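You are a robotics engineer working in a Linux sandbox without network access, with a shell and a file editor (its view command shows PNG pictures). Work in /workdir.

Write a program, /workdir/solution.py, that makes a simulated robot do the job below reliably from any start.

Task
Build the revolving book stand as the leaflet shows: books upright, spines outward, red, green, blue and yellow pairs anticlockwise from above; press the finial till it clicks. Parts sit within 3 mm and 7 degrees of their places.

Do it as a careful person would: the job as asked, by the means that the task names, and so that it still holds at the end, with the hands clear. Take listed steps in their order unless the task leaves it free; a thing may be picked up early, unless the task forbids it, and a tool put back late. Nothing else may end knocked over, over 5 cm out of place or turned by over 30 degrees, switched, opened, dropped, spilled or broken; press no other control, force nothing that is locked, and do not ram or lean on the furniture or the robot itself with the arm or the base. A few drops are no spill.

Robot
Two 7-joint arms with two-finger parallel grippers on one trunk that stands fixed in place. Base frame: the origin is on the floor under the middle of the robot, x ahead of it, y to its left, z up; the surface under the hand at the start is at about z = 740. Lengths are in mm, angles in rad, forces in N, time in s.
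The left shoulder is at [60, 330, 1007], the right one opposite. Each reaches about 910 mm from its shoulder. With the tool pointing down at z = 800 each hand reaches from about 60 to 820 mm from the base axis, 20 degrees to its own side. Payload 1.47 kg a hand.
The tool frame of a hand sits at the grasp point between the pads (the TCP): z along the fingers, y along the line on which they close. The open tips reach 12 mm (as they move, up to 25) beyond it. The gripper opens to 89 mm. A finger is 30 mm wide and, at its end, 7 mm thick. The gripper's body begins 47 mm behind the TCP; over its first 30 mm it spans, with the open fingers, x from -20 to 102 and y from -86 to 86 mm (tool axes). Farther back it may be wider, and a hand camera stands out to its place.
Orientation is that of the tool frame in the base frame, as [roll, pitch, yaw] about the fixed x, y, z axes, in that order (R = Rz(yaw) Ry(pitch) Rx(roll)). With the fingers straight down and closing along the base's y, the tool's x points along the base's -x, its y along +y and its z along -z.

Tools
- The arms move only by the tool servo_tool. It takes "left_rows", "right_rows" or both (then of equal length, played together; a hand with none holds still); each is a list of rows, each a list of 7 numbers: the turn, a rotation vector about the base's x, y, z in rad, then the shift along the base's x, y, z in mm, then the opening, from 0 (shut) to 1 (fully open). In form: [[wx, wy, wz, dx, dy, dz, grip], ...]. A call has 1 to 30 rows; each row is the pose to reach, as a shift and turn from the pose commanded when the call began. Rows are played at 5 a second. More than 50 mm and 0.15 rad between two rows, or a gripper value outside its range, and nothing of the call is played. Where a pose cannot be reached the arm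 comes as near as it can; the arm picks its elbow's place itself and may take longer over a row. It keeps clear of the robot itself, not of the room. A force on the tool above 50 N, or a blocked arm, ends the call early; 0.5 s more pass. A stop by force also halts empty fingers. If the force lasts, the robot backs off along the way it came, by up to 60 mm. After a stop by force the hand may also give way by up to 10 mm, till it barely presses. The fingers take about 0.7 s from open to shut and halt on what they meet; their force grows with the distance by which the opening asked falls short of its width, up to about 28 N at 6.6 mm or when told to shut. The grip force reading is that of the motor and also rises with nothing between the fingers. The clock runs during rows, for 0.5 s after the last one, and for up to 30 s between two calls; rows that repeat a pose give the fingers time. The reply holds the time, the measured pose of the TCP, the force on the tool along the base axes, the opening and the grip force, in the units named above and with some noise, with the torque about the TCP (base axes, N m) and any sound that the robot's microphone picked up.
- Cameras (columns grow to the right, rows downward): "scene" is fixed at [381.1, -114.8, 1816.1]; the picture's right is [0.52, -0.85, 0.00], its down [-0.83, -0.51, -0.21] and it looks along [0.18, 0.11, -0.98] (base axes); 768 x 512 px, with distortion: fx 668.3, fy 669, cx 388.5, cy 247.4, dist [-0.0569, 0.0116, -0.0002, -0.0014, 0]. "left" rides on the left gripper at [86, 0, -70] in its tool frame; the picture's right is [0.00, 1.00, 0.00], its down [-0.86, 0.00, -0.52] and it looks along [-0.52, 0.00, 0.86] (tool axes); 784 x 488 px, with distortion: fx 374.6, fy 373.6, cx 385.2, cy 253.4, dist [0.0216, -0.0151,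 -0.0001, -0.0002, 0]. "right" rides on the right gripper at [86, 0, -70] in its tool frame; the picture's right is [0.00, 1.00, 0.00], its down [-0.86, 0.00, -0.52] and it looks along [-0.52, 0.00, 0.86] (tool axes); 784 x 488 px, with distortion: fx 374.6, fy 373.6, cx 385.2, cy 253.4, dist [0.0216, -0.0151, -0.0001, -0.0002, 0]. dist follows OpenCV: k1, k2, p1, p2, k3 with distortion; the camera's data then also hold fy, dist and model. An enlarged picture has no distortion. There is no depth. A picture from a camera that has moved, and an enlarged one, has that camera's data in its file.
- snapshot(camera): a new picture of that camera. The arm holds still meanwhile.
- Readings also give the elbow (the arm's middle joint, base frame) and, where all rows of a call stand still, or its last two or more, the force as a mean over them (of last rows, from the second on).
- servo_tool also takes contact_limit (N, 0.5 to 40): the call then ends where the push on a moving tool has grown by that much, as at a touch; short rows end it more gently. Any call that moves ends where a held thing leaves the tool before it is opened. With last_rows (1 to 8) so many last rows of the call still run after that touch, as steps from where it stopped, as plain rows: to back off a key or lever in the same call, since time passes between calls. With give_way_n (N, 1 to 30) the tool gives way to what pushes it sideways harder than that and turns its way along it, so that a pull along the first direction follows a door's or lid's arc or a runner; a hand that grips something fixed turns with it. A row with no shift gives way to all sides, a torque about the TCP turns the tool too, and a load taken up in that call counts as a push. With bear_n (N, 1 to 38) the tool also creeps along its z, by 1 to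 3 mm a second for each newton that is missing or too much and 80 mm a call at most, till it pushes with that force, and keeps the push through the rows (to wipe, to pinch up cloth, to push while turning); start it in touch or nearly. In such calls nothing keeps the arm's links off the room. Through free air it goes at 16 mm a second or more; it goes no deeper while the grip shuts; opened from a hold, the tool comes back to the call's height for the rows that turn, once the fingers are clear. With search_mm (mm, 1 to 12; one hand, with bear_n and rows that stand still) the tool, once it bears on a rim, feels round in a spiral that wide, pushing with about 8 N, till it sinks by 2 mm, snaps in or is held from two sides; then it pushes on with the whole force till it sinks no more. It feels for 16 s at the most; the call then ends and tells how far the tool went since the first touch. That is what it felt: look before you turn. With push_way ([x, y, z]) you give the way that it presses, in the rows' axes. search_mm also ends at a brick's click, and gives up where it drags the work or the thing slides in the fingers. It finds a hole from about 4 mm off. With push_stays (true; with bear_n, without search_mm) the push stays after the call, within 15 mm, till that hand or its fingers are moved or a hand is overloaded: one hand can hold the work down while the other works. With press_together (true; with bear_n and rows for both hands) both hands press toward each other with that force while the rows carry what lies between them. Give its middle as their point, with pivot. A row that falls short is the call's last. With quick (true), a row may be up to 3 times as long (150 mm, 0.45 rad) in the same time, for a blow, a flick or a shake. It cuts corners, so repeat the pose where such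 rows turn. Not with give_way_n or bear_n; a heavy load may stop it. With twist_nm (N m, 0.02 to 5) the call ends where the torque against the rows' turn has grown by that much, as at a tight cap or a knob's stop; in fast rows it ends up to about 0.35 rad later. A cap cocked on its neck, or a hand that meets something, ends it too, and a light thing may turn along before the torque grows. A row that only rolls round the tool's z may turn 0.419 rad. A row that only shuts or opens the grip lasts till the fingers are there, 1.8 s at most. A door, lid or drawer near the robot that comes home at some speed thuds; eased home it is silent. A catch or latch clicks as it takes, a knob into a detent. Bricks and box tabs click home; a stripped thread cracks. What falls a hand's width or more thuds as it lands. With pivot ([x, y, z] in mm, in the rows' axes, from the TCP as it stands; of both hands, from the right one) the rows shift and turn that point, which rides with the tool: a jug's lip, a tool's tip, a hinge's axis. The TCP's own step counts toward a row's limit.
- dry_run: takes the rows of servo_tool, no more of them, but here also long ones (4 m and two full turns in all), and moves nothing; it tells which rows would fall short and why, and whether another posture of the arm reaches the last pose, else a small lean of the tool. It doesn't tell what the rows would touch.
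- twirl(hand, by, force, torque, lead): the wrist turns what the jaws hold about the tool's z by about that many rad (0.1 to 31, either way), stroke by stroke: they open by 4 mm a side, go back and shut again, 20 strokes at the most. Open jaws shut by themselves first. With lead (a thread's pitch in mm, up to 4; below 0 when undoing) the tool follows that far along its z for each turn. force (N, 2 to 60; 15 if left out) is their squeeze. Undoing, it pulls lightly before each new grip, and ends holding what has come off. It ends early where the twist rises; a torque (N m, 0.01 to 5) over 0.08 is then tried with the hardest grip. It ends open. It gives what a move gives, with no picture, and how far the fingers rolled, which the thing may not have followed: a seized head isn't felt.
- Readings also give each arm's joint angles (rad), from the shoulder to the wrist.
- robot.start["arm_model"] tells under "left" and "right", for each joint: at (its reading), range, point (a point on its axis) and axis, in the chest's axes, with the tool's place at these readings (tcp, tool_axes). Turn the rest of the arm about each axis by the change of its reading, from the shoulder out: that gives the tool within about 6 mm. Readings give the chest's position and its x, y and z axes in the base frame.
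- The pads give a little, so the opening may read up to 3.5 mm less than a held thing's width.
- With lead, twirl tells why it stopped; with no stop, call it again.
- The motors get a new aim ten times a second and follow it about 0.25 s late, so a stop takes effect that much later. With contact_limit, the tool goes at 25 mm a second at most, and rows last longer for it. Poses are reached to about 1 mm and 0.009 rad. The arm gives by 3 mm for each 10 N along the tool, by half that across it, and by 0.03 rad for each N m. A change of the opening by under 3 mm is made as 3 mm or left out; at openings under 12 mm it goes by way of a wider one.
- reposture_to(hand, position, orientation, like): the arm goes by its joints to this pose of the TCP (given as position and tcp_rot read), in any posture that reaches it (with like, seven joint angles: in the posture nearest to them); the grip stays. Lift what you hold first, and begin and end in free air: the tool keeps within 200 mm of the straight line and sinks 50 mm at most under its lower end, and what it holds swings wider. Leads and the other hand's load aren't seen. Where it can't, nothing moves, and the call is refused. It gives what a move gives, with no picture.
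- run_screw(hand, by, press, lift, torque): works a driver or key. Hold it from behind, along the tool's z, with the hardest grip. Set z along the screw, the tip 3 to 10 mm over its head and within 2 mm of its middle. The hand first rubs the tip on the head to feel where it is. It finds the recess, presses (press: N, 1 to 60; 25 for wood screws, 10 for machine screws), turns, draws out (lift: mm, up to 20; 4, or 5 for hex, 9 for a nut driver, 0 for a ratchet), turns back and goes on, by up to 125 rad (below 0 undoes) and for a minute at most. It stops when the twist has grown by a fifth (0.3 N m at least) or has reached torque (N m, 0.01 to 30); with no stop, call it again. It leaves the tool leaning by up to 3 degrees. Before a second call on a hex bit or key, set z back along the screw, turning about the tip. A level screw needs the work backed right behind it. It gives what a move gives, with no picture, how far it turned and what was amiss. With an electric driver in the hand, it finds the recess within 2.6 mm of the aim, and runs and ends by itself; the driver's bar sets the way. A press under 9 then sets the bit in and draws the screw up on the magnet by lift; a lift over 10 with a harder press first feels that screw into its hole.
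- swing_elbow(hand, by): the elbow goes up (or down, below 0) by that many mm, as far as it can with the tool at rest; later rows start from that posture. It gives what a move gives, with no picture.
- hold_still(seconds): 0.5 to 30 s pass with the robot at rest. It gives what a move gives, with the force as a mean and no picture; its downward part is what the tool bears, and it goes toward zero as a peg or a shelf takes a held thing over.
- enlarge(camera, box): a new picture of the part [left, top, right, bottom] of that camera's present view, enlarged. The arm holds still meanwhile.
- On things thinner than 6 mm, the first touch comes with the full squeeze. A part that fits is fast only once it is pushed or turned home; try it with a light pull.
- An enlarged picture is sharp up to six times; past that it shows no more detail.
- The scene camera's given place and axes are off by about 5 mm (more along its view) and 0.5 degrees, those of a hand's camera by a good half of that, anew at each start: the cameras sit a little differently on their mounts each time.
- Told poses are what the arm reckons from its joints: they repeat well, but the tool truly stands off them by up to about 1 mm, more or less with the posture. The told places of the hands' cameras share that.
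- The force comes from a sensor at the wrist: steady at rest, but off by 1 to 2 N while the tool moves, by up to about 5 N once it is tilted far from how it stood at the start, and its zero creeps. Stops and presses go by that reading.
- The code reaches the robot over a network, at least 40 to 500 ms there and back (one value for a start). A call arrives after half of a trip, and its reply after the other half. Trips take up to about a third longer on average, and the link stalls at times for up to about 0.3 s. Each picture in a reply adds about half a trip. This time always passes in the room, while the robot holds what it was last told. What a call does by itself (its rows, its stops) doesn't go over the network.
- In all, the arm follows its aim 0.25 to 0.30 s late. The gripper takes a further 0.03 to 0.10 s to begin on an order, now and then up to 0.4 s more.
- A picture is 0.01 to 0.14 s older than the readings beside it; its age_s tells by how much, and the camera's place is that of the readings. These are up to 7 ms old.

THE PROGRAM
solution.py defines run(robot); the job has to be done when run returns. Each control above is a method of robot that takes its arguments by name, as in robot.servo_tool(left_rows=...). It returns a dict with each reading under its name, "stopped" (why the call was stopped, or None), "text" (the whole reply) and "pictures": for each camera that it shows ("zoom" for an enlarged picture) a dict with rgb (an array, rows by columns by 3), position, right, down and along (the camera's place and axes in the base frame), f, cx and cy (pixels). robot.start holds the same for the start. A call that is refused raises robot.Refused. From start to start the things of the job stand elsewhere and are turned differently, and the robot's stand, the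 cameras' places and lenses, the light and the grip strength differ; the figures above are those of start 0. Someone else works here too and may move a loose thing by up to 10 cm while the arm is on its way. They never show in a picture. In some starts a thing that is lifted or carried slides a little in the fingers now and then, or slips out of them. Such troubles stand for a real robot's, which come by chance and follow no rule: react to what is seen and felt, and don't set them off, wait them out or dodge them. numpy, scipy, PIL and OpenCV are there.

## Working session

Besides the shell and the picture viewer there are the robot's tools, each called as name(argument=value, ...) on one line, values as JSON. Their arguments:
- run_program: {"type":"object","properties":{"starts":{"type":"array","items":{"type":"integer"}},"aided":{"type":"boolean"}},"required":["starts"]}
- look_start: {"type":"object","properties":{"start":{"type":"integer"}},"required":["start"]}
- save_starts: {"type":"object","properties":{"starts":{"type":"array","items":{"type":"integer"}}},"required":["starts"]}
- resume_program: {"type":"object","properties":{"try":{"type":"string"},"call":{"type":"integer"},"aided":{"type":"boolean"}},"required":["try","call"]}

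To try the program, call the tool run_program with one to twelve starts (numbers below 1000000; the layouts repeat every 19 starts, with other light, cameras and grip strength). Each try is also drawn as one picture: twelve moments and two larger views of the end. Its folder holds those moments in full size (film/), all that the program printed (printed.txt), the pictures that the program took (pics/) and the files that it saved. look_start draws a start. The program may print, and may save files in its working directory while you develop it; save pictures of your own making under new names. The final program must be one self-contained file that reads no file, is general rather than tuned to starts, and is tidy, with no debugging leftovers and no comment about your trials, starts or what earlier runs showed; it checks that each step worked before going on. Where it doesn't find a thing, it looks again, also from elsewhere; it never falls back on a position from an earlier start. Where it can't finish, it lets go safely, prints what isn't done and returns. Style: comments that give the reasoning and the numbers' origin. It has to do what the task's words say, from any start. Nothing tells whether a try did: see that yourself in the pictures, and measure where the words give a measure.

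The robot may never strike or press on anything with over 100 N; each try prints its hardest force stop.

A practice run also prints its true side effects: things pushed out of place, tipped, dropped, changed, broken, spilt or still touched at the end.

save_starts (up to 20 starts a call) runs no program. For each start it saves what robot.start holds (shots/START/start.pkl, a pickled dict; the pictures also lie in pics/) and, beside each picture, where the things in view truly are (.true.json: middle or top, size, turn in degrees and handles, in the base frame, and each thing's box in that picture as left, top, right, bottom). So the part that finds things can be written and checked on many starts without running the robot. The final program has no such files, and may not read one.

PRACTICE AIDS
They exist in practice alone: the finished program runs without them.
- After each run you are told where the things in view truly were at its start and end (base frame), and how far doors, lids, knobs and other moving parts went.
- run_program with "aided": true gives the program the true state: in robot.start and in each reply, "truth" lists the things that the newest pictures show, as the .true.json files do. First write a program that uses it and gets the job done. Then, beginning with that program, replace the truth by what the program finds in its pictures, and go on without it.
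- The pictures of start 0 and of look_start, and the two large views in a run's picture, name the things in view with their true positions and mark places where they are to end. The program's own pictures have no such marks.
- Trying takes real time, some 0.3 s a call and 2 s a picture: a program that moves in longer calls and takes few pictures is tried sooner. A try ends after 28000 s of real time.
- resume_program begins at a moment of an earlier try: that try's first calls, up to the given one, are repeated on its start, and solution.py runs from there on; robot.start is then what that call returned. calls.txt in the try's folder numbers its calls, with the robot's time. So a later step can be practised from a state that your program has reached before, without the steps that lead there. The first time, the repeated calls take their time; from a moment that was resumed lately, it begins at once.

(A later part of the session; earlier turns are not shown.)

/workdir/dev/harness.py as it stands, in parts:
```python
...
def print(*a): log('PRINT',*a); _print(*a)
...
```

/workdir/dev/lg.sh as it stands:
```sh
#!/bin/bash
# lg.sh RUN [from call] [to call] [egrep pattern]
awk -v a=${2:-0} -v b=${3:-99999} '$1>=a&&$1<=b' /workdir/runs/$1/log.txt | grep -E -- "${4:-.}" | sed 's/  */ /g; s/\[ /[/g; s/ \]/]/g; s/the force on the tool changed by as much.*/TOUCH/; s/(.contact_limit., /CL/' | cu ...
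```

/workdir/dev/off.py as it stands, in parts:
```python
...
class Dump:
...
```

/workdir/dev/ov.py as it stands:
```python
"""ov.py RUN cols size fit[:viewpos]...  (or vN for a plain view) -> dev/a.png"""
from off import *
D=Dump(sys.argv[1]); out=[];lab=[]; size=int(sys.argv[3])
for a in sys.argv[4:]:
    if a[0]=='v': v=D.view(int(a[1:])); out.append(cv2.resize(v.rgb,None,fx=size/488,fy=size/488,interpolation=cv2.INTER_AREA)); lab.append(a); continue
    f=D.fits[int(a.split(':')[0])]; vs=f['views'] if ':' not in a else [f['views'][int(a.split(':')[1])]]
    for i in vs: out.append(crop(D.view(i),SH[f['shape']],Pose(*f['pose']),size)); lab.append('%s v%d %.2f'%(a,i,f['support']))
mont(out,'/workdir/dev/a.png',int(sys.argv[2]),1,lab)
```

run_program(starts=[2,11,4,9], aided=true)

```text
start 2: the program ran to its end; ended at 1171 s after 614 calls; force stops 0; side effects: none; picture: runs/011_start2/film.png
truly, at the start (base frame, mm): weighted foot middle [488.0, -44.0, 818.0], turned 7.0 degrees; bearing ring middle [524.0, 178.0, 752.0], turned 60.0 degrees; lower deck middle [518.0, 293.0, 795.0], turned -90.0 degrees; top deck middle [352.0, 293.0, 759.0], turned -90.0 degrees; partition middle [305.0, 145.0, 792.0], turned -90.0 degrees; turned post middle [349.0, -175.0, 799.0], turned -102.0 degrees; miniature book middle [509.0, -265.0, 783.0], turned -99.0 degrees; miniature book middle [377.0, -434.0, 775.0], turned 89.0 degrees; partition middle [347.0, 145.0, 792.0], turned -90.0 degrees; turned post middle [338.0, -230.0, 799.0], turned -102.0 degrees; miniature book middle [431.0, -189.0, 783.0], turned -106.0 degrees; miniature book middle [485.0, -379.0, 783.0], turned -98.0 degrees; partition middle [389.0, 145.0, 792.0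], turned -90.0 degrees; turned post middle [326.0, -285.0, 799.0], turned -102.0 degrees; miniature book middle [377.0, -311.0, 783.0], turned -44.0 degrees; miniature book middle [521.0, -209.0, 783.0], turned -104.0 degrees
truly, at the end (base frame, mm): weighted foot middle [488.0, -44.0, 818.0], turned 7.0 degrees; bearing ring middle [488.0, -45.0, 762.0], turned 55.0 degrees; lower deck middle [488.0, -44.0, 813.0], turned -88.0 degrees; top deck middle [352.0, 293.0, 759.0], turned -90.0 degrees; partition middle [476.0, -88.0, 815.0], turned -88.0 degrees; turned post middle [551.0, 23.0, 821.0], turned -172.0 degrees; miniature book middle [445.0, -85.0, 816.0], turned -89.0 degrees; miniature book middle [444.0, -52.0, 816.0], turned -91.0 degrees; partition middle [445.0, -32.0, 816.0], turned 2.0 degrees; turned post middle [555.0, -107.0, 821.0], turned -146.0 degrees; miniature book middle [529.0, -85.0, 816.0], turned 1.0 degrees; miniature book middle [495.0, -85.0, 816.0], turned 4.0 degrees; partition middle [532.0, -56.0, 815.0], turned -178.0 degrees; turned post middle [422.0, 20.0, 822.0], turned 39.0 degrees; miniature book middle [533.0, -35.0, 816.0], turned 92.0 degrees; miniature book middle [533.0, -1.0, 816.0], turned 91.0 degrees
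red book 1, attempt 1: the red book met something on its way down
blue book 1, attempt 1: the right arm was stopped: stopped in row 4 (right hand): the held thing left the tool; the commanded pose is now the measured one
yellow book 1, attempt 1: the yellow book met something on its way down
yellow book 2, attempt 1: the right arm was stopped: stopped in row 7 (right hand): the held thing left the tool; the commanded pose is now the measured one
yellow book 2, attempt 2: no yellow book is in sight
yellow book 2, attempt 3: no yellow book is in sight
yellow book 2, attempt 4: no yellow book is in sight
gave up on yellow book 2

start 11: the program ran to its end; ended at 959 s after 513 calls; force stops 0; side effects: none; picture: runs/011_start11/film.png
truly, at the start (base frame, mm): weighted foot middle [459.0, -75.0, 818.0], turned -171.0 degrees; bearing ring middle [595.0, 2.0, 744.0], turned 5.0 degrees; lower deck middle [565.0, 263.0, 795.0], turned -88.0 degrees; top deck middle [399.0, 257.0, 759.0], turned -88.0 degrees; partition middle [357.0, 107.0, 792.0], turned -88.0 degrees; turned post middle [380.0, -241.0, 799.0], turned -90.0 degrees; miniature book middle [555.0, -296.0, 783.0], turned -87.0 degrees; miniature book middle [463.0, -354.0, 783.0], turned -93.0 degrees; partition middle [399.0, 109.0, 792.0], turned -88.0 degrees; turned post middle [380.0, -297.0, 799.0], turned -90.0 degrees; miniature book middle [463.0, -238.0, 783.0], turned -94.0 degrees; miniature book middle [349.0, -480.0, 775.0], turned 75.0 degrees; partition middle [441.0, 111.0, 792.0], turned -88.0 degrees; turned post middle [380.0, -353.0, 799.0], turned -90.0 degrees; miniature book middle [463.0, -412.0, 783.0], turned -88.0 degrees; miniature book middle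 [555.0, -238.0, 783.0], turned -92.0 degrees
truly, at the end (base frame, mm): weighted foot middle [459.0, -75.0, 818.0], turned -171.0 degrees; lower deck middle [459.0, -75.0, 814.0], turned -132.0 degrees; top deck middle [399.0, 257.0, 759.0], turned -88.0 degrees; partition middle [420.0, -98.0, 815.0], turned -132.0 degrees; turned post middle [454.0, 17.0, 821.0], turned 4.0 degrees; miniature book middle [421.0, -50.0, 816.0], turned -132.0 degrees; miniature book middle [400.0, -74.0, 816.0], turned -132.0 degrees; partition middle [499.0, -51.0, 816.0], turned -132.0 degrees; turned post middle [464.0, -166.0, 822.0], turned 32.0 degrees; miniature book middle [463.0, -238.0, 783.0], turned -94.0 degrees; miniature book middle [349.0, -480.0, 775.0], turned 75.0 degrees; partition middle [483.0, -114.0, 816.0], turned 138.0 degrees; turned post middle [552.0, -69.0, 822.0], turned 168.0 degrees; miniature book middle [463.0, -412.0, 783.0], turned -88.0 degrees; miniature book middle [555.0, -238.0, 783.0], turned -92.0 degrees; partition middle [438.0, -33.0, 815.0], turned 138.0 degrees
partition 2, attempt 1: the left arm fell short of its aim
partition 2, attempt 2: the left arm fell short of its aim
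partition 4, attempt 1: the left arm fell short of its aim
partition 4, attempt 2: the left arm fell short of its aim
red book 2, attempt 1: the red book does not go to its place
red book 2, attempt 2: no red book is in sight
red book 2, attempt 3: no red book is in sight
red book 2, attempt 4: no red book is in sight
gave up on red book 2

start 4: the program ran to its end; ended at 350 s after 129 calls; force stops 0; side effects: none; picture: runs/011_start4/film.png
truly, at the start (base frame, mm): weighted foot middle [490.0, -143.0, 818.0], turned -19.0 degrees; bearing ring middle [468.0, 72.0, 752.0], turned -146.0 degrees; lower deck middle [515.0, 195.0, 795.0], turned -92.0 degrees; top deck middle [349.0, 200.0, 759.0], turned -92.0 degrees; partition middle [298.0, 54.0, 792.0], turned -92.0 degrees; turned post middle [330.0, -291.0, 799.0], turned -90.0 degrees; miniature book middle [505.0, -346.0, 783.0], turned -87.0 degrees; miniature book middle [584.0, -463.0, 775.0], turned 162.0 degrees; partition middle [340.0, 53.0, 792.0], turned -92.0 degrees; turned post middle [330.0, -347.0, 799.0], turned -90.0 degrees; miniature book middle [413.0, -288.0, 783.0], turned -94.0 degrees; miniature book middle [352.0, -539.0, 775.0], turned -153.0 degrees; partition middle [382.0, 51.0, 792.0], turned -92.0 degrees; turned post middle [330.0, -403.0, 799.0], turned -90.0 degrees; miniature book middle [413.0, -462.0, 783.0], turned -88.0 degrees; miniature book middle [505.0, -288.0, 783.0], turned -92.0 degrees
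truly, at the end (base frame, mm): weighted foot middle [467.0, -124.0, 818.0], turned -24.0 degrees; bearing ring middle [466.0, -124.0, 762.0], turned -142.0 degrees; lower deck middle [515.0, 195.0, 795.0], turned -92.0 degrees; top deck middle [349.0, 200.0, 759.0], turned -92.0 degrees; partition middle [298.0, 54.0, 792.0], turned -92.0 degrees; turned post middle [330.0, -291.0, 799.0], turned -90.0 degrees; miniature book middle [505.0, -346.0, 783.0], turned -87.0 degrees; miniature book middle [584.0, -463.0, 775.0], turned 162.0 degrees; partition middle [340.0, 53.0, 792.0], turned -92.0 degrees; turned post middle [330.0, -347.0, 799.0], turned -90.0 degrees; miniature book middle [413.0, -288.0, 783.0], turned -94.0 degrees; miniature book middle [352.0, -539.0, 775.0], turned -153.0 degrees; partition middle [382.0, 51.0, 792.0], turned -92.0 degrees; turned post middle [330.0, -403.0, 799.0], turned -90.0 degrees; miniature book middle [413.0, -462.0, 783.0], turned -88.0 degrees; miniature book middle [505.0, -288.0, 783.0], turned -92.0 degrees
the bearing ring, attempt 1: the bearing ring is not where it was seen
making room, attempt 1: there is no room for the fingers round the finial
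making room, attempt 2: there is no room for the fingers round the finial
making room, attempt 3: there is no room for the fingers round the finial
making room, attempt 4: there is no room for the fingers round the finial
gave up on making room

start 9: the program ran to its end; ended at 1051 s after 578 calls; force stops 0; side effects: none; picture: runs/011_start9/film.png
truly, at the start (base frame, mm): weighted foot middle [383.0, -83.0, 818.0], turned -71.0 degrees; bearing ring middle [490.0, 105.0, 752.0], turned -156.0 degrees; lower deck middle [518.0, 243.0, 795.0], turned -90.0 degrees; top deck middle [352.0, 243.0, 759.0], turned -90.0 degrees; partition middle [305.0, 95.0, 792.0], turned -90.0 degrees; turned post middle [330.0, -241.0, 799.0], turned -90.0 degrees; miniature book middle [505.0, -296.0, 783.0], turned -87.0 degrees; miniature book middle [425.0, -413.0, 783.0], turned -72.0 degrees; partition middle [347.0, 95.0, 792.0], turned -90.0 degrees; turned post middle [330.0, -297.0, 799.0], turned -90.0 degrees; miniature book middle [430.0, -236.0, 783.0], turned 131.0 degrees; miniature book middle [505.0, -412.0, 783.0], turned -86.0 degrees; partition middle [389.0, 95.0, 792.0], turned -90.0 degrees; turned post middle [330.0, -353.0, 799.0], turned -90.0 degrees; miniature book middle [593.0, -366.0, 775.0], turned -157.0 degrees; miniature book middle [505.0, -238.0, 783.0], turned -92.0 degrees
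truly, at the end (base frame, mm): weighted foot middle [383.0, -83.0, 818.0], turned -71.0 degrees; lower deck middle [383.0, -83.0, 813.0], turned -88.0 degrees; top deck middle [383.0, -84.0, 873.0], turned -88.0 degrees; partition middle [368.0, -127.0, 816.0], turned -88.0 degrees; miniature book middle [338.0, -124.0, 816.0], turned -89.0 degrees; miniature book middle [338.0, -92.0, 816.0], turned -89.0 degrees; turned post middle [316.0, -20.0, 821.0], turned 35.0 degrees; turned post middle [320.0, -150.0, 821.0], turned 53.0 degrees; partition middle [339.0, -73.0, 816.0], turned 2.0 degrees; miniature book middle [342.0, -39.0, 816.0], turned -179.0 degrees; finial middle [535.0, 18.0, 751.0], turned -171.0 degrees; deck board middle [434.0, 185.0, 752.0], turned -90.0 degrees; book stand leaflet middle [752.0, -25.0, 873.0], turned -97.0 degrees; book board middle [425.0, -325.0, 749.0], turned -90.0 degrees; polishing cloth middle [554.0, -634.0, 767.0], its own corners [[539.0, -619.0, 741.0], [576.0, -727.0, 748.0], [578.0, -575.0, 792.0], [576.0, -516.0, 741.0]], 19% lying open
the finial, attempt 1: there is no room for the fingers round the finial
the finial, attempt 2: there is no room for the fingers round the finial
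the finial, attempt 3: there is no room for the fingers round the finial
the finial, attempt 4: there is no room for the fingers round the finial
gave up on the finial
```

```bash
cd /workdir; W=150 dev/lg.sh 011_start2 0 999 'STEP|PRINT' | tail -22; W=230 dev/lg.sh 011_start2 275 300 | cut -d' ' -f1,3- | head -40
```

```text
143 287 STEP partition 4
163 317 STEP setting up the right camera
184 361 STEP post 1
204 408 STEP post 2
226 444 STEP post 3
247 479 STEP post 4
268 511 STEP red book 1
283 540 PRINT red book 1, attempt 1: the red book met something on its way down
330 631 STEP red book 2
360 684 STEP green book 1
390 738 STEP green book 2
437 819 STEP blue book 1
445 832 PRINT blue book 1, attempt 1: the right arm was stopped: stopped in row 4 (right hand): the held thing left the tool; the commanded pose is no
485 913 STEP blue book 2
515 967 STEP yellow book 1
530 996 PRINT yellow book 1, attempt 1: the yellow book met something on its way down
580 1096 STEP yellow book 2
590 1114 PRINT yellow book 2, attempt 1: the right arm was stopped: stopped in row 7 (right hand): the held thing left the tool; the commanded pose is
598 1128 PRINT yellow book 2, attempt 2: no yellow book is in sight
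606 1148 PRINT yellow book 2, attempt 3: no yellow book is in sight
614 1170 PRINT yellow book 2, attempt 4: no yellow book is in sight
614 1170 PRINT gave up on yellow book 2
275 . r ser 1 [0. 0. 0.] -> [392.6, -434.6, 815.0] F [0.8, 0.2, -0.2] o 24.00 j357 [-0.18 -0.04 -0.25] 
276 . r ser 4 [0. 0. 25.] -> [392.5, -434.7, 840.4] F [0.7, 0.3, -0.9] o 24.00 j357 [-0.18 -0.06 -0.24] 
277 . r ser 5 [0. 0. 157.9] -> [393.1, -434.6, 998.0] F [0.9, 0.2, -1.0] o 24.00 j357 [-0.15 -0.07 -0.22] 
278 . r ser 20 [9.9 333.6 0.] -> [402.6, -100.8, 998.2] F [0.5, 0.2, -1.0] o 24.00 j357 [-0.04 0. -2.13] 
279 . r ser 6 [1.5 50. 0.] -> [403.9, -51.0, 997.9] F [0.6, 0.3, -0.9] o 24.00 j357 [-0.02 0.01 -2.45] 
280 fit#144 book [86] s=0.77 [420.6 -51.91 920.86] yaw 179.38 lean [0.08 0.4] step [-0.08 0.45 -0.07] [0.38 -0.01 0.16]
280 fit#145 book [86] s=0.73 [417.09 -51.55 922.11] yaw 179.46 lean [2.96 0.1] step [0.28 0.44 1.94] [0.1 -2.9 0.23]
280 SEE_LOAD red book [-17.4 -0.81 76.88] yaw 179.85 lean [0.45 0.5]
281 fit#146 lower deck [87] s=0.99 [488.36 -43.6 765.83] yaw 0.26 lean [0.15 -0.07] step [-0.06 0.12 -0.43] [-0.04 0.04 0.73]
282 . r ser 3 [0. -0.6 -48.] -> [404.2, -51.7, 949.9] F [0.7, 0.4, -0.9] o 24.00 j357 [-0.02 0.02 -2.48] 
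282 SETTLE [-0.19 -0.33 -0.16] yaw -0.09 lean [0.02 0.33]
283 . r ser 18 [-0. 0. -85.9] CL4) -> [404.5, -51.6, 884.5] F [0.7, 0.2, 0.3] o 24.00 j357 [-0.01 0.02 -2.48] {'stopped': "stopped in row 16 (right hand): TOUCH
283 PRINT red book 1, attempt 1: the red book met something on its way down
284 . r ser 4 [0. 0. 113.6] -> [403.8, -51.6, 998.3] F [0.8, 0.3, -0.9] o 24.00 j357 [0. 0.02 -2.48] 
285 . r ser 20 [-9.9 -333.1 -0.] -> [394.1, -385.1, 998.7] F [0.8, 0.4, -0.9] o 24.00 j357 [-0.1 -0.06 -0.49] 
286 . r ser 9 [-1.4 -50. -158.1] -> [392.7, -434.8, 839.8] F [0.7, 0.3, -1.0] o 24.00 j357 [-0.14 -0.07 -0.23] 
287 fit#147 book [88] s=0.76 [374.45 -434.88 763.45] yaw -1.49 lean [0.87 0.34] step [-0.34 -0.28 0.4] [-0.08 0.18 -0.21]
287 fit#148 book [88] s=0.84 [379.05 -434.36 765.45] yaw -1.36 lean [-1.81 0.19] step [1.31 0.14 3.19] [0.14 -2.49 -0.09]
287 SEE_LOAD red book [-13.36 -1.11 74.4] yaw 179.93 lean [-2.04 0.64]
288 . r ser 2 [-0.8 -0.1 -14.1] -> [391.9, -434.4, 825.8] F [0.7, 0.3, -0.8] o 24.00 j357 [-0.14 -0.07 -0.22] 
288 SETTLE [0.15 0.36 -0.16] yaw -0.13 lean [-0.09 0.05]
289 . r ser 7 [0. 0. -9.] CL4.0) -> [392.4, -434.8, 816.8] F [0.6, 0.3, -0.9] o 24.00 j357 [-0.14 -0.07 -0.22] 
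290 . r ser 7 [0. 0. -8.9] CL4.0) -> [392.0, -434.9, 815.3] F [0.3, 0.2, 0.4] o 24.00 j357 [-0.14 -0.07 -0.22] {'stopped': "stopped in row 4 (right hand): TOUCH
290 LOWER red book False [375.53 -434.49 741.52] 738.19
291 . r ser 1 [0. 0. 0.] -> [392.0, -434.9, 815.3] F [0.8, 0.4, -0.4] o 33.20 j357 [-0.14 -0.07 -0.22] 
292 . r ser 4 [0. 0. 131.5] -> [392.2, -434.3, 946.9] F [0.4, 0.2, -0.3] o 33.20 j357 [-0.13 -0.08 -0.21] 
293 . r ser 9 [-62. -45.3 123.2] -> [329.9, -480.5, 1069.6] F [1.8, 0.6, -0.3] o 0.00 j357 [-0.52 -0.01 -0.89] 
295 . r ser 10 [0.1 280.1 0.] -> [330.0, -200.0, 1069.4] F [0.8, 0.4, -0.4] o 0.00 j357 [0.62 0.4 0.39] 
297 . r ser 10 [270. -50. 0.1] -> [599.9, -250.2, 1070.2] F [1.4, 0.4, -0.3] o 0.00 j357 [0.79 0.13 0.08] 
299 . r ser 14 [-70. -270. -0.] -> [530.0, -520.6, 1070.0] F [2.0, 0.4, 0.2] o 0.00 j357 [0.08 0.45 -2.09] 
300 fit#149 book [89, 90, 91, 92] s=0.78 [430.81 -189.46 747.73] yaw 164.18 lean [0.07 -0.1] step [0.75 -0.29 -0.27] [-0.08 -0.09 -0.82]
300 fit#150 book [89, 90, 91, 92] s=0.78 [373.05 -434.8 739.1] yaw -1.32 lean [0.21 0.12] step [1.68 -0.23 -0.9] [-0.12 0.21 -1.32]
300 fit#151 book [89, 90, 91, 92] s=0.70 [376.51 -310.77 747.43] yaw 46.07 lean [-0.1 -0.06] step [-1.31 0.18 -0.57] [-0.03 -0.11 1.07]
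300 fit#152 book [89, 90, 91, 92] s=0.73 [509.33 -264.88 746.69] yaw 171.07 lean [0.04 -0.08] step [1.63 0.21 -1.31] [-0.07 -0.06 1.07]
300 fit#153 book [89, 90, 91, 92] s=0.65 [484.97 -378.65 746.71] yaw 172.02 lean [0.12 -0.03] step [0.51 -0.25 -1.29] [-0.01 -0.12 2.02]
300 fit#154 book [89, 90, 91, 92] s=0.64 [376.38 -239.79 747.29] yaw 97.20 lean [0.15 0.23] step [-3.18 -0.19 -0.71] [0.17 0.21 2.2]
300 fit#155 book [89, 90, 91, 92] s=0.73 [581.67 -345.13 739.53] yaw 79.16 lean [-0.09 0.] step [2.62 -1.18 -0.47] [-0.09 -0.01 -0.84]
300 fit#156 book [89, 90, 91, 92] s=0.63 [521.13 -208.74 747.47] yaw 166.29 lean [0.1 0.03] step [0.5 -0.67 -0.53] [0.06 -0.08 1.29]
300 TAKE_STOCK 2228 green book [431. -189. 748.] 164; red book [373. -435. 739.] -1; blue book [375. -312. 747.] -134; red book [509. -265. 747.] 171; green book [485. -379. 747.] 172; yellow book [582. -345. 740.] 79; yellow 
```

View /workdir/runs/011_start2/film.png

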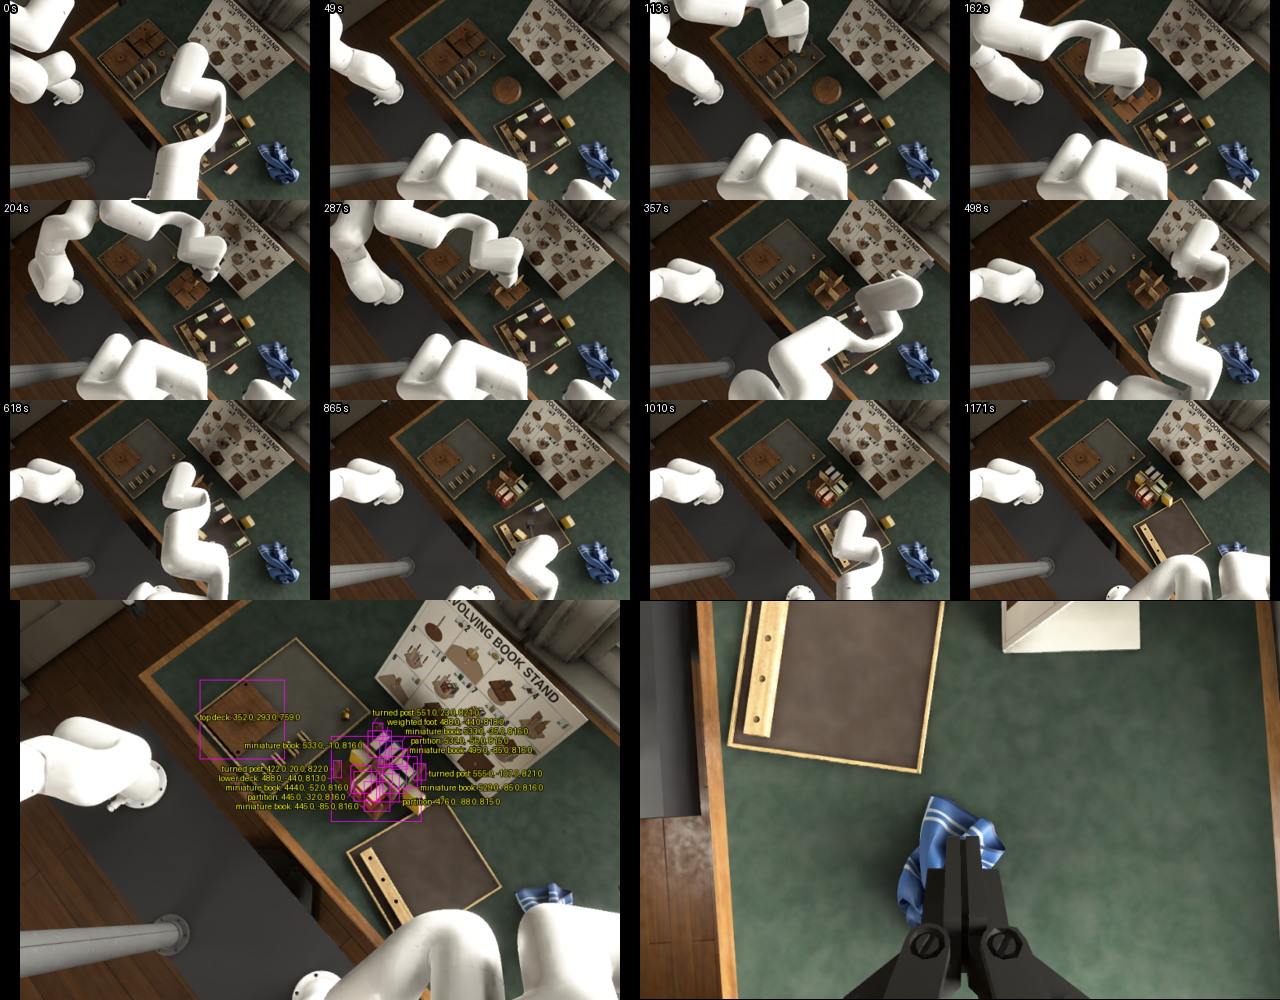

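```bash
cd /workdir; W=170 dev/lg.sh 011_start2 441 447 | cut -d' ' -f1,3- ; W=400 dev/lg.sh 011_start2 445 460 TAKE; echo; W=170 dev/lg.sh 011_start2 584 591 | cut -d' ' -f1,3-; echo;  W=170 dev/lg.sh 011_start2 390 437 'SEE_|SETTLE|LOWER|TOUCH|lower deck'| cut -d' ' -f1,3-; cd dev; python3 - <<'E'
from off import *
D=Dump('011_start2'); print([(i,v['call']) for i,v in enumerate(D.views) if v['call']>588 or 444<v['call']<456])
E
```

```text
441 fit#210 book [128, 129] s=0.71 [378.51 -308.95 746.92] yaw -133.62 lean [-0.22 -0.12] step [-0.59 0.29 -1.01] [-0.16 -0.08 -0.03]
442 . r ser 2 [0.7 0.3 -12.] -> [366.6, -320.7, 849.5] F [0.5, -0.1, -0.6] o 33.20 j357 [0.02 0.01 2.36] 
443 . r ser 6 [0. -0.1 -25.7] CL5) -> [366.8, -321.2, 823.7] F [0.6, -0.2, -0.4] o 33.20 j357 [0.02 0.01 2.35] 
444 . r ser 1 [0. 0. 0.] -> [366.7, -321.2, 823.5] F [0.3, 0.0, -0.1] o 24.00 j357 [0.02 0.01 2.35] 
445 . r ser 4 [0. 0. 25.] -> [366.9, -321.3, 848.8] F [0.5, 0.1, -0.7] o 0.00 j357 [0.02 0.01 2.35] {'stopped': 'stopped in row 4 (right hand): the held thing left th
445 PRINT blue book 1, attempt 1: the right arm was stopped: stopped in row 4 (right hand): the held thing left the tool; the commanded pose is now the measured one
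446 . r ser 4 [0. 0. 97.2] -> [366.4, -321.0, 946.3] F [0.6, 0.1, -0.7] o 0.00 j357 [0.03 0.02 2.34] 
447 . r ser 20 [-36.8 -158.7 124.] -> [330.1, -480.0, 1069.4] F [1.4, 0.1, -0.5] o 0.00 j357 [-0.76 -0.61 -0.34] 
455 851 TAKE_STOCK 2228 blue book [376. -313. 747.] -133; yellow book [582. -345. 739.] 79; yellow book [376. -238. 747.] -83; blue book [521. -208. 747.] 166

584 fit#265 book [167, 168] s=0.71 [582.05 -346.29 737.02] yaw 78.85 lean [-0.52 -0.63] step [2.02 0.64 2.64] [-0.15 -0.29 0.03]
585 . r ser 2 [-0.3 2.1 -12.] -> [585.1, -329.8, 840.8] F [0.7, 0.5, -0.5] o 33.20 j357 [-0.55 0.27 -1.56] 
586 . r ser 6 [0. -0.1 -26.8] CL5) -> [585.4, -330.2, 814.2] F [0.7, 0.7, -0.7] o 33.20 j357 [-0.52 0.31 -1.59] 
587 . r ser 1 [0. 0. 0.] -> [585.4, -330.3, 814.4] F [0.6, 0.8, -0.4] o 24.00 j357 [-0.52 0.31 -1.59] 
588 . r ser 4 [0. 0. 25.] -> [585.1, -330.2, 839.1] F [0.7, 0.8, -1.3] o 24.00 j357 [-0.53 0.27 -1.57] 
589 . r ser 5 [0. 0. 159.7] -> [584.8, -330.0, 999.1] F [0.8, 0.7, -1.4] o 24.00 j357 [-0.56 0.11 -1.46] 
590 . r ser 12 [-137.8 370.6 -0.5] -> [485.9, -60.9, 998.9] F [0.9, 0.1, -0.4] o 0.00 j357 [-0.25 0.02 -0.98] {'stopped': 'stopped in row 7 (right hand): the held th
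590 PRINT yellow book 2, attempt 1: the right arm was stopped: stopped in row 7 (right hand): the held thing left the tool; the commanded pose is now the measured on
591 . r ser 14 [-155.9 -419.1 71.1] -> [329.7, -479.9, 1070.7] F [1.6, 1.1, -0.7] o 0.00 j357 [-0.61 -0.18 -0.73] 

390 fit#191 lower deck [116] s=0.81 [488.8 -42.62 765.69] yaw 0.15 lean [-0.08 -0.15] step [-0.14 0.74 -0.08] [-0.04 0.1 0.07]
390 SEE_BOOK [0.11 0.32 0.13] yaw 0.37 lean [-0.45 -0.18]
402 SEE_LOAD green book [-1.45 -0.17 86.19] yaw 0.20 lean [1.49 0.08]
403 SETTLE [0.21 0.39 0.] yaw -0.05 lean [-0.05 -0.13]
406 LOWER green book True [298.2 20.31 741.5] 740.00
419 SEE_LOAD green book [16.56 -0.62 76.73] yaw -0.22 lean [0.35 0.36]
420 fit#201 lower deck [123] s=0.91 [488.75 -43.68 765.95] yaw 0.22 lean [-0.11 -0.15] step [-0.08 -1.06 0.26] [-0. -0.03 0.08]
421 SETTLE [0.31 0.06 -0.61] yaw 0.18 lean [0.07 -0.14]
423 SEE_LOAD green book [12.78 -0.54 81.05] yaw -0.14 lean [3.53 0.15]
424 fit#204 lower deck [125] s=0.90 [488.53 -43.98 765.89] yaw 0.34 lean [-0.02 -0.32] step [-0.14 -0.44 -0.06] [0.16 0.09 0.11]
425 SETTLE [0.06 0.41 -0.07] yaw -0.00 lean [-0.12 0.08]
426 LOWER green book True [529.03 -111.62 778.49] 780.53
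432 fit#205 lower deck [126] s=0.90 [488.35 -43.11 766.15] yaw 0.59 lean [-0.13 -0.38] step [-0.27 0.83 0.25] [0.06 -0.11 0.26]
432 SEE_BOOK [19.66 0.56 0.07] yaw -0.71 lean [-0.18 0.16]
437 fit#207 lower deck [127] s=0.84 [488.5 -42.97 766.34] yaw 0.84 lean [-0.17 -0.34] step [0.12 0.17 0.19] [-0.04 -0.04 0.24]
437 SEE_BOOK [-0.31 0.68 0.12] yaw 0.23 lean [-0.47 -0.14]
[(130, 449), (131, 451), (132, 453), (133, 455), (169, 592), (170, 594), (171, 596), (172, 598), (173, 600), (174, 602), (175, 604), (176, 606), (177, 608), (178, 610), (179, 612), (180, 614)]
```

```bash
cd /workdir/dev; python3 ov.py 011_start2 2 488 v170 v171 v174 v175; cd ..;  W=190 dev/lg.sh 011_start2 390 426 'fit#' | cut -d' ' -f1,3-
```

```text
390 fit#191 lower deck [116] s=0.81 [488.8 -42.62 765.69] yaw 0.15 lean [-0.08 -0.15] step [-0.14 0.74 -0.08] [-0.04 0.1 0.07]
390 fit#192 book [116] s=0.80 [496.92 -87.55 780.71] yaw -89.48 lean [-0.26 0.3] step [-0.17 0.21 0.13] [0.18 -0.46 0.37]
392 fit#193 book [117] s=0.92 [430.97 -189.2 748.07] yaw 164.13 lean [0. -0.2] step [-0.07 -0.23 0.34] [-0.11 0.04 -0.06]
394 fit#194 book [117, 118] s=0.89 [430.85 -188.99 746.53] yaw 164.18 lean [-0.18 0.06] step [0.33 -0.28 -1.54] [0.2 0.25 0.06]
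402 fit#195 book [119] s=0.74 [298.17 19.5 765.12] yaw -34.12 lean [0.03 -0.27] step [0.37 -0.3 0.39] [0.2 -0.01 -0.05]
402 fit#196 book [119] s=0.80 [299.03 18.76 767.41] yaw -34.26 lean [-1.33 0.89] step [-0.81 -0.18 2.64] [0.01 -1.79 -0.2]
410 fit#197 book [120] s=0.86 [297.34 21.77 737.81] yaw -34.68 lean [0.16 -0.11] step [-1.47 0.74 -3.69] [-0.12 0.25 -0.42]
412 fit#198 book [120, 121] s=0.84 [296.86 21.58 740.27] yaw -33.92 lean [-0.07 -0.16] step [-0.4 -0.54 2.46] [0.18 -0.16 0.77]
419 fit#199 book [122] s=0.80 [528.21 -110.16 920.45] yaw -89.59 lean [0.45 0.06] step [-0.08 -0.08 -0.] [-0.44 -0.26 0.22]
419 fit#200 book [122] s=0.85 [528.33 -113.15 921.11] yaw -89.89 lean [0.3 2.41] step [0.37 -0.2 1.3] [-0.3 -2.61 -0.06]
420 fit#201 lower deck [123] s=0.91 [488.75 -43.68 765.95] yaw 0.22 lean [-0.11 -0.15] step [-0.08 -1.06 0.26] [-0. -0.03 0.08]
423 fit#202 book [124] s=0.52 [528.49 -111.67 786.46] yaw -89.78 lean [-0.06 -0.09] step [0.15 0.1 -0.33] [-0.19 -0.13 -0.18]
423 fit#203 book [124] s=0.85 [528.67 -115.11 782.48] yaw -89.68 lean [-0.46 2.95] step [0.31 -0.14 -3.49] [0.19 -3.18 -0.08]
424 fit#204 lower deck [125] s=0.90 [488.53 -43.98 765.89] yaw 0.34 lean [-0.02 -0.32] step [-0.14 -0.44 -0.06] [0.16 0.09 0.11]
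```

View /workdir/dev/a.png

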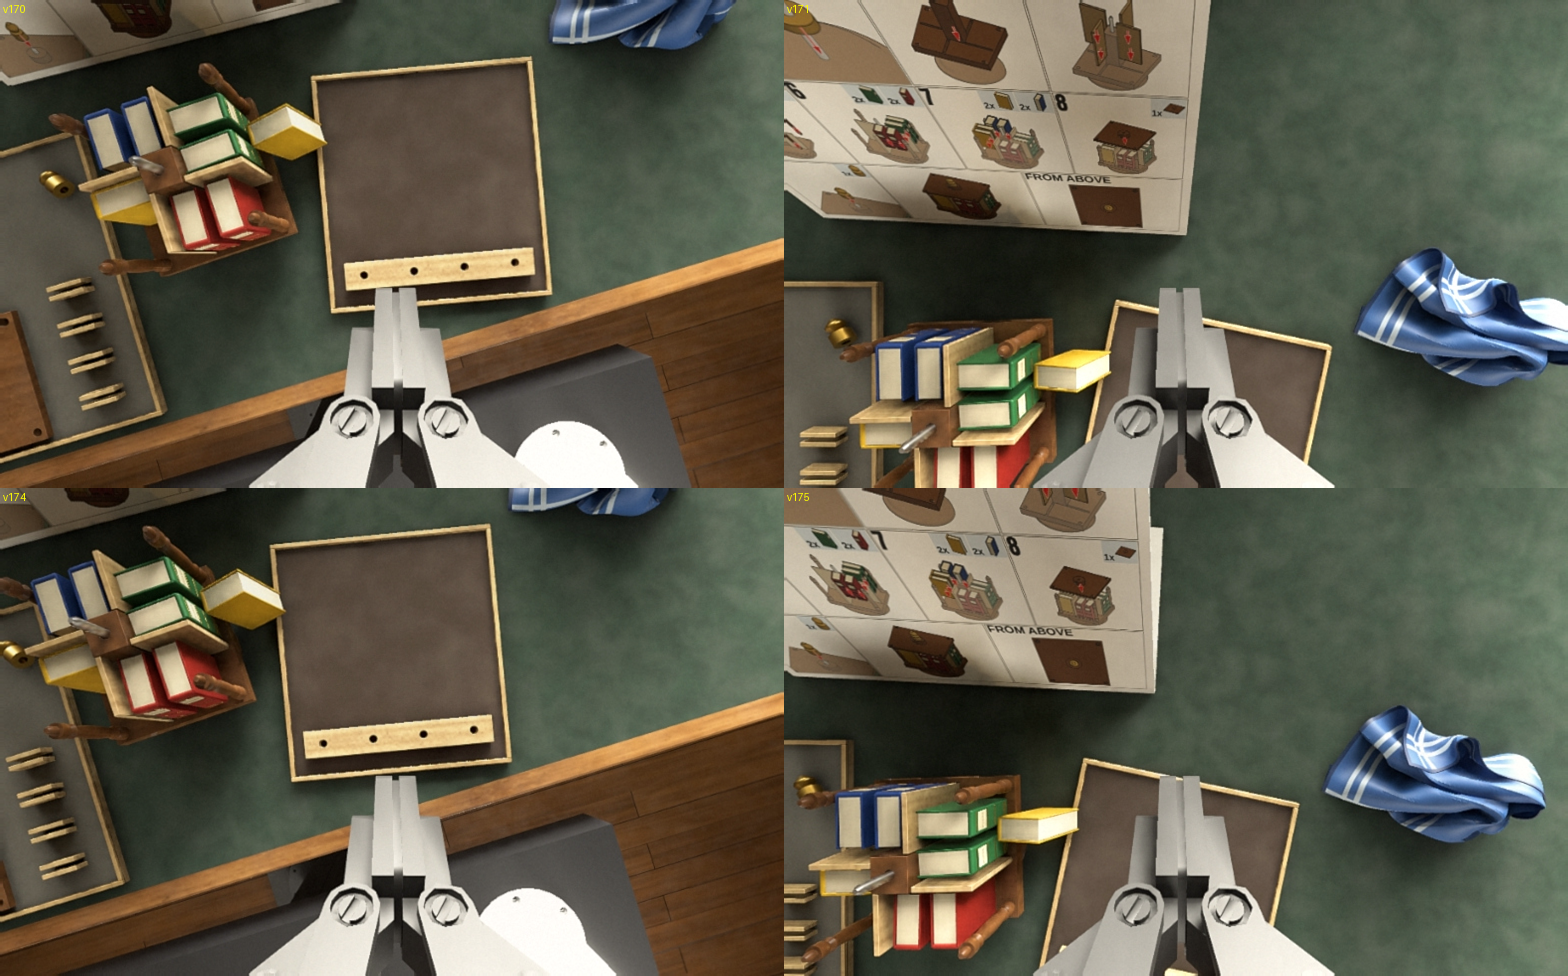

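```bash
cd /workdir; W=100 dev/lg.sh 011_start11 0 999 'STEP|PRINT' | cut -d' ' -f1,3- | tr '\n' ';'; echo; for r in 011_start2 011_start11 011_start9; do W=90 dev/lg.sh $r 0 999 'SEE_LOAD' | cut -d' ' -f1,4- | sed 's/yaw.*lean//' | tr '\n' ';'; echo; echo; done
```

```text
0 STEP looking the kit over;31 STEP the foot;31 STEP the bearing ring;53 STEP making room;53 STEP the lower deck;76 STEP partition 1;100 STEP partition 2;116 PRINT partition 2, attempt 1: the left arm fell short of its aim;117 PRINT partition 2, attempt 2: the left arm fell short of its aim;157 STEP partition 3;177 STEP partition 4;242 PRINT partition 4, attempt 1: the left arm fell short of its aim;280 PRINT partition 4, attempt 2: the left arm fell short of its aim;322 STEP setting up the right camera;343 STEP post 1;367 STEP post 2;388 STEP post 3;409 STEP post 4;430 STEP red book 1;459 STEP red book 2;489 PRINT red book 2, attempt 1: the red book does not go to its place;497 PRINT red book 2, attempt 2: no red book is in sight;505 PRINT red book 2, attempt 3: no red book is in sight;513 PRINT red book 2, attempt 4: no red book is in sight;513 PRINT gave up on red book 2;
46 bearing ring [-0.24 -0.17 26.]  [-0.19 0.16];68 lower deck [-0.37 0.07 94.55]  [0.11 0.22];89 partition [-0.31 -0.25 86.75]  [-0.19 -0.06];112 partition [1.09 -0.52 87.05]  [-0.29 0.07];136 partition [-0.07 -0.11 87.27]  [0.01 -0.05];156 partition [0.57 -0.19 87.48]  [-0.28 -0.03];197 post [-0.14 -0.07 94.55]  [-0.12 -0.12];218 post [0.01 -0.03 95.38]  [0.16 -0.16];240 post [0.72 0.05 92.72]  [0.51 -0.29];260 post [-0.1 0.16 95.38]  [0.3 0.02];280 red book [-17.4 -0.81 76.88]  [0.45 0.5];287 red book [-13.36 -1.11 74.4]  [-2.04 0.64];312 red book [-17.4 -0.35 77.54]  [0.65 -0.07];316 red book [-18.23 -0.05 77.88]  [1.44 0.02];342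 red book [17.33 0.19 79.06]  [-0.75 -0.63];346 red book [17.22 0.18 78.25]  [-0.64 -0.44];372 green book [17.03 -0.11 76.78]  [0.49 0.12];376 green book [16.8 0.11 76.18]  [0.52 0.03];402 green book [-1.45 -0.17 86.19]  [1.49 0.08];419 green book [16.56 -0.62 76.73]  [0.35 0.36];423 green book [12.78 -0.54 81.05]  [3.53 0.15];466 blue book [17.04 0.69 76.42]  [-0.36 -0.7];470 blue book [17.56 0.34 76.43]  [-0.6 -0.57];497 blue book [17.04 0.44 76.89]  [-0.09 -0.47];501 blue book [17.69 0.21 77.08]  [-0.23 -0.46];527 yellow book [-19.68 0.14 78.1]  [6.42 -0.2];536 yellow book [-16.99 -1.01 80.86]  [4.51 0.4];562 yellow book [17.75 -0.29 77.42]  [-0.73 0.09];566 yellow book [17.42 -0.56 77.59]  [-0.4 0.16];

46 bearing ring [-0.38 0.42 25.76]  [-0.27 -0.24];68 lower deck [-0.15 1.11 94.97]  [-0.07 -0.47];89 partition [-0.76 -0.18 87.76]  [-0.24 0.02];114 partition [9.37 -0.26 84.64]  [-10.31 0.57];121 partition [6.26 -0.31 88.19]  [-10.76 0.52];150 partition [0.14 -0.16 87.93]  [-0.4 0.04];170 partition [-0.49 0.02 87.61]  [0.22 -0.03];190 partition [2.94 -0.54 86.86]  [-0.99 0.1];210 partition [3.5 -0.06 85.52]  [-1.25 0.15];234 partition [2.15 -0.26 81.93]  [0.99 -0.01];245 partition [1.74 -0.16 81.89]  [1.13 -0.07];272 partition [7.36 0.24 89.28]  [-4.46 0.32];285 partition [-1.54 0.62 94.87]  [-2.79 -0.07];311 partition [0.25 -0.08 87.67]  [0.16 0.1];356 post [-0.03 0.02 95.18]  [0.11 0.07];381 post [0.19 0.43 94.59]  [-0.16 -0.2];402 post [-0.35 -0.05 94.59]  [0.22 0.03];423 post [0.07 0.28 94.52]  [-0.02 -0.49];441 red book [17.51 0.28 77.55]  [-0.52 -0.31];445 red book [18.26 0.07 77.7]  [-0.74 -0.04];471 red book [16.67 -0.05 76.77]  [0.01 0.13];475 red book [18.97 0.74 76.83]  [-0.83 -0.33];

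48 bearing ring [-0.52 0.12 25.59]  [-0.08 -0.11];71 lower deck [-0.52 0.24 94.97]  [0.24 -0.36];92 partition [0.46 -0.38 87.43]  [-0.45 -0.11];113 partition [-0.32 -0.47 86.86]  [-0.31 -0.];135 partition [0.64 -0.32 86.7]  [-0.07 -0.08];157 partition [-0.2 0.02 87.23]  [0.37 -0.07];202 post [0.18 -0.52 94.98]  [0.05 0.38];223 post [-0.27 -0.22 94.82]  [0.08 -0.17];245 post [0.27 0.61 95.01]  [-0.27 -0.42];267 post [0.34 0.15 94.61]  [0.09 -0.54];285 red book [18.85 -0.78 76.48]  [-1.3 0.27];289 red book [18.89 -1.08 76.49]  [-1.4 0.45];315 red book [18.01 0.74 76.31]  [-0.4 -0.85];319 red book [18.43 0.54 75.96]  [-0.58 -0.8];345 green book [17.24 0.28 77.64]  [-0.48 -0.69];349 green book [17.18 0.2 77.85]  [-0.42 -0.54];375 green book [16.71 -0.29 76.63]  [-0.02 -0.22];379 green book [16.51 -0.52 76.62]  [0.04 -0.24];405 blue book [16.81 0.05 76.01]  [-0.28 -0.53];409 blue book [18.13 -0.56 75.93]  [-1.14 -0.07];436 blue book [17.84 0.12 76.92]  [-0.24 -0.61];440 blue book [18.27 -0.08 76.54]  [-0.28 -0.51];465 yellow book [14.59 -0.62 73.92]  [2.3 -0.15];469 yellow book [14.61 -0.54 73.98]  [2.55 -0.17];494 yellow book [17.13 0.07 77.77]  [-0.43 -0.64];498 yellow book [17.29 0.22 77.68]  [-0.29 -0.61];528 top deck [0.57 -0.15 33.31]  [-0.16 -0.12];
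```

```bash
cd /workdir; W=190 dev/lg.sh 011_start11 102 122 | cut -d' ' -f1,3- | grep -v 'lower deck'; W=190 dev/lg.sh 011_start11 177 290 'fit#[0-9]* part' | cut -d' ' -f1,3- | head -14; W=190 dev/lg.sh 011_start2 515 536 'fit#[0-9]* book|TOUCH' | cut -d' ' -f1,3-;  W=190 dev/lg.sh 011_start9 454 469 'fit#[0-9]* book|TOUCH' | cut -d' ' -f1,3-
```

```text
102 fit#76 partition [33] s=0.81 [400.82 108.97 747.26] yaw 92.74 lean [-0.09 0.44] step [-0.47 0.76 -0.89] [-0.06 0.52 0.78]
103 . l ser 4 [44.3 1. -35.] -> [400.8, 108.8, 881.5] F [0.0, -0.2, 0.3] o 16.80 j357 [0.91 0.15 -1.07] 
104 fit#77 partition [33, 34] s=0.81 [400.93 109.08 747.23] yaw 92.25 lean [-0.28 0.4] step [0.08 0.03 -0.03] [-0.2 -0.04 -0.49]
105 . l ser 2 [-0.1 0.2 -12.] -> [400.5, 109.4, 869.7] F [0.0, -0.4, 0.2] o 16.80 j357 [0.92 0.13 -1.06] 
106 . l ser 8 [0.1 -0. -35.1] CL5) -> [400.6, 109.1, 834.5] F [0.3, -0.2, -0.2] o 16.80 j357 [0.93 -0.02 -0.95] 
107 . l ser 1 [0. 0. 0.] -> [400.6, 108.9, 834.6] F [0.3, -0.2, -0.2] o 4.80 j357 [0.93 -0.02 -0.95] 
108 . l ser 4 [0. 0. 25.] -> [400.6, 109.2, 859.5] F [-0.2, -0.3, -0.3] o 4.80 j357 [0.92 0.09 -1.03] 
109 . l ser 5 [0. 0. 148.7] -> [400.5, 109.3, 1008.7] F [-0.1, -0.4, -0.4] o 4.80 j357 [0.79 0.26 -1.18] 
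110 . l ser 20 [62.4 -120.6 -0.2] -> [463.7, -11.0, 1008.6] F [-0.1, 0.0, -0.4] o 4.80 j357 [1.05 -0.27 2.06] 
111 . l ser 6 [9.3 -18.1 -0.] -> [473.1, -29.2, 1007.9] F [0.1, -0.2, -0.2] o 4.80 j357 [0.97 -0.31 2.5] 
113 . l ser 4 [2.2 4.1 -123.7] -> [474.6, -25.6, 884.0] F [0.1, -0.3, -0.3] o 4.80 j357 [0.89 -0.44 2.58] 
114 fit#79 partition [36] s=0.73 [475.18 -26.56 796.78] yaw -89.98 lean [-0.31 0.15] step [-0.04 -0.22 0.14] [0.04 -0.04 -0.17]
114 fit#80 partition [36] s=0.82 [475.04 -16.99 799.28] yaw -89.68 lean [0.11 -9.79] step [2.89 0.16 1.7] [-0.34 9.9 0.1]
114 SEE_LOAD partition [9.37 -0.26 84.64] yaw -0.13 lean [-10.31 0.57]
116 . l ser 3 [-1.4 0.2 -17.1] -> [475.5, -21.9, 869.8] F [2.2, 4.0, 4.0] o 4.80 j357 [0.94 -0.36 2.49] 
116 PRINT partition 2, attempt 1: the left arm fell short of its aim
117 . l ser 5 [0. 0. 136.5] -> [472.9, -25.0, 1004.1] F [0.2, -0.2, 0.1] o 4.80 j357 [1.11 -0.14 2.37] 
117 PRINT partition 2, attempt 2: the left arm fell short of its aim
118 . l ser 2 [0. 0. 1.9] -> [473.1, -25.1, 1006.1] F [0.2, -0.2, 0.0] o 4.80 j357 [1.11 -0.14 2.37] 
119 . l ser 20 [-62.3 112. 0.1] -> [411.4, 87.3, 1006.0] F [-0.1, -0.4, -0.3] o 4.80 j357 [1.78 -0.63 0.02] 
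120 . l ser 9 [-9.3 16.8 -148.9] -> [401.6, 104.1, 856.9] F [0.4, -0.1, -0.3] o 4.80 j357 [1.61 -0.97 -0.18] 
121 fit#82 partition [38] s=0.68 [401.02 109.26 770.69] yaw 92.39 lean [-0.05 0.3] step [-0.3 -0.15 -1.23] [0.04 0.02 -0.01]
121 fit#83 partition [38] s=0.80 [400.78 113.27 768.97] yaw 92.13 lean [-0.06 0.73] step [4.25 -0.07 -2.91] [0.05 0.45 -0.27]
121 SEE_LOAD partition [6.26 -0.31 88.19] yaw 0.15 lean [-10.76 0.52]
122 . l ser 2 [0.1 -4.4 -8.1] -> [401.6, 100.0, 848.8] F [-0.9, 0.0, -0.5] o 4.80 j357 [1.58 -0.98 -0.17] 
177 fit#112 partition [54] s=0.95 [416.91 -54.22 771.35] yaw -10.12 lean [1.41 0.11] step [-0.95 -0.19 -0.13] [-0.22 1.33 0.29]
179 fit#113 partition [55] s=0.71 [358.62 106.95 747.43] yaw 92.28 lean [-0.12 0.47] step [0.09 0.58 -0.9] [-0.1 0.24 0.3]
181 fit#114 partition [55, 56] s=0.83 [358.89 107.33 747.18] yaw 92.29 lean [-0.2 0.38] step [0.31 -0.22 -0.25] [-0.08 -0.08 0.01]
190 fit#116 partition [58] s=0.78 [436.43 -120.97 797.45] yaw 79.82 lean [-0.28 0.24] step [-0.41 -0.28 -0.54] [-0.19 -0.03 0.08]
190 fit#117 partition [58] s=0.84 [435.96 -123.68 798.74] yaw 79.48 lean [0.12 0.99] step [-2.13 -0.61 0.75] [0.06 0.78 -0.25]
210 fit#119 partition [60] s=0.73 [436. -121.22 796.9] yaw 79.63 lean [-0.12 0.54] step [-0.01 0.51 -0.12] [-0.02 -0.03 -0.2]
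210 fit#120 partition [60] s=0.82 [435.91 -121.81 798.36] yaw 79.67 lean [-0.1 0.82] step [-0.27 0.54 1.32] [-0.06 0.26 -0.15]
234 fit#122 partition [62] s=0.75 [436. -118.58 797.29] yaw 78.20 lean [0.05 0.47] step [0.11 -0.4 -0.26] [0.14 0.31 0.14]
234 fit#123 partition [62] s=0.87 [436.29 -117.04 801.14] yaw 78.27 lean [-0.44 -2.03] step [-1.48 -0.42 3.64] [0.17 -2.24 0.2]
245 fit#136 partition [64] s=0.81 [358.52 107.8 772.88] yaw 92.40 lean [-0.14 0.18] step [0.24 0.03 0.05] [0.06 -0.14 -0.03]
245 fit#137 partition [64] s=0.85 [358.46 109.47 767.49] yaw 92.32 lean [-0.22 1.67] step [3.68 0.05 -5.44] [0.04 1.35 -0.11]
259 fit#139 partition [65, 66, 67, 68] s=0.77 [359.52 109.54 748.05] yaw 92.81 lean [-0.3 -0.08] step [-0.52 0.23 0.05] [-0.3 -0.07 0.81]
259 fit#140 partition [65, 66, 67, 68] s=0.20 [432.1 51.62 749.1] yaw 1.97 lean [0.05 0.47] step [0.63 -2.52 1.1] [-0.47 0.06 1.97]
259 fit#141 partition [65, 66, 67, 68] s=0.31 [461.43 58.11 750.02] yaw 2.29 lean [0.07 -2.79] step [-1.52 -0.06 1.97] [2.8 0.01 2.29]
515 fit#240 book [149] s=0.85 [532.19 -1.34 781.22] yaw 1.08 lean [0.87 0.21] step [0.71 1.96 0.04] [-0.27 0.34 -0.3]
517 fit#241 book [150] s=0.81 [376.63 -236.48 748.52] yaw -83.14 lean [-0.01 -0.08] step [-1.72 0.61 1.53] [0.07 -0.01 -0.51]
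519 fit#242 book [150, 151] s=0.73 [376.76 -236.11 747.88] yaw -82.83 lean [0.01 -0.12] step [-0.33 0.18 -0.64] [-0.01 0.04 0.31]
527 fit#243 book [152] s=0.75 [478.8 22.94 920.56] yaw 91.25 lean [0.1 0.89] step [0.04 0.21 -0.26] [-0.41 0.77 0.03]
527 fit#244 book [152] s=0.82 [478.73 21.16 919.47] yaw 90.95 lean [0.27 6.32] step [4.03 -0.09 -3.3] [-0.13 6.19 -0.27]
536 fit#246 book [154] s=0.77 [377.77 -238.43 771.29] yaw -82.98 lean [-0.58 0.28] step [1.21 0.69 -0.93] [0.54 -0.19 0.02]
536 fit#247 book [154] s=0.85 [377.83 -240. 769.82] yaw -82.60 lean [-0.87 1.98] step [0.82 0.56 -2.07] [0.6 -1.91 0.38]
454 fit#256 book [131] s=0.81 [426.57 -42.23 781.32] yaw 1.09 lean [-0.35 -0.16] step [-0.01 0.35 0.14] [0.08 -0.44 -0.15]
456 fit#257 book [132] s=0.98 [412.73 -296.33 748.07] yaw -179.17 lean [0.02 -0.02] step [-0.96 -0.41 -0.37] [0.03 0.08 -0.21]
458 fit#258 book [132, 133] s=0.81 [412.36 -296.09 746.42] yaw -178.99 lean [-0.05 0.18] step [0.41 -0.37 -1.65] [0.2 0.07 0.18]
465 fit#259 book [134] s=0.82 [372.87 -15.31 921.11] yaw 91.34 lean [0.46 0.03] step [0.03 -0.03 0.2] [0.17 0.26 0.03]
465 fit#260 book [134] s=0.91 [373.56 -12.65 923.38] yaw 91.14 lean [0.12 -2.7] step [-0.25 -0.4 3.21] [-0.23 -2.46 -0.17]
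469 fit#262 book [136] s=0.81 [372.93 -15.86 786.58] yaw 91.07 lean [0.49 0.16] step [-0.27 0.05 0.01] [0.02 -0.25 -0.04]
469 fit#263 book [136] s=0.80 [373.06 -15.51 786.45] yaw 91.09 lean [0.38 -0.05] step [-0.14 0.04 -0.06] [-0.1 -0.46 -0.03]
```

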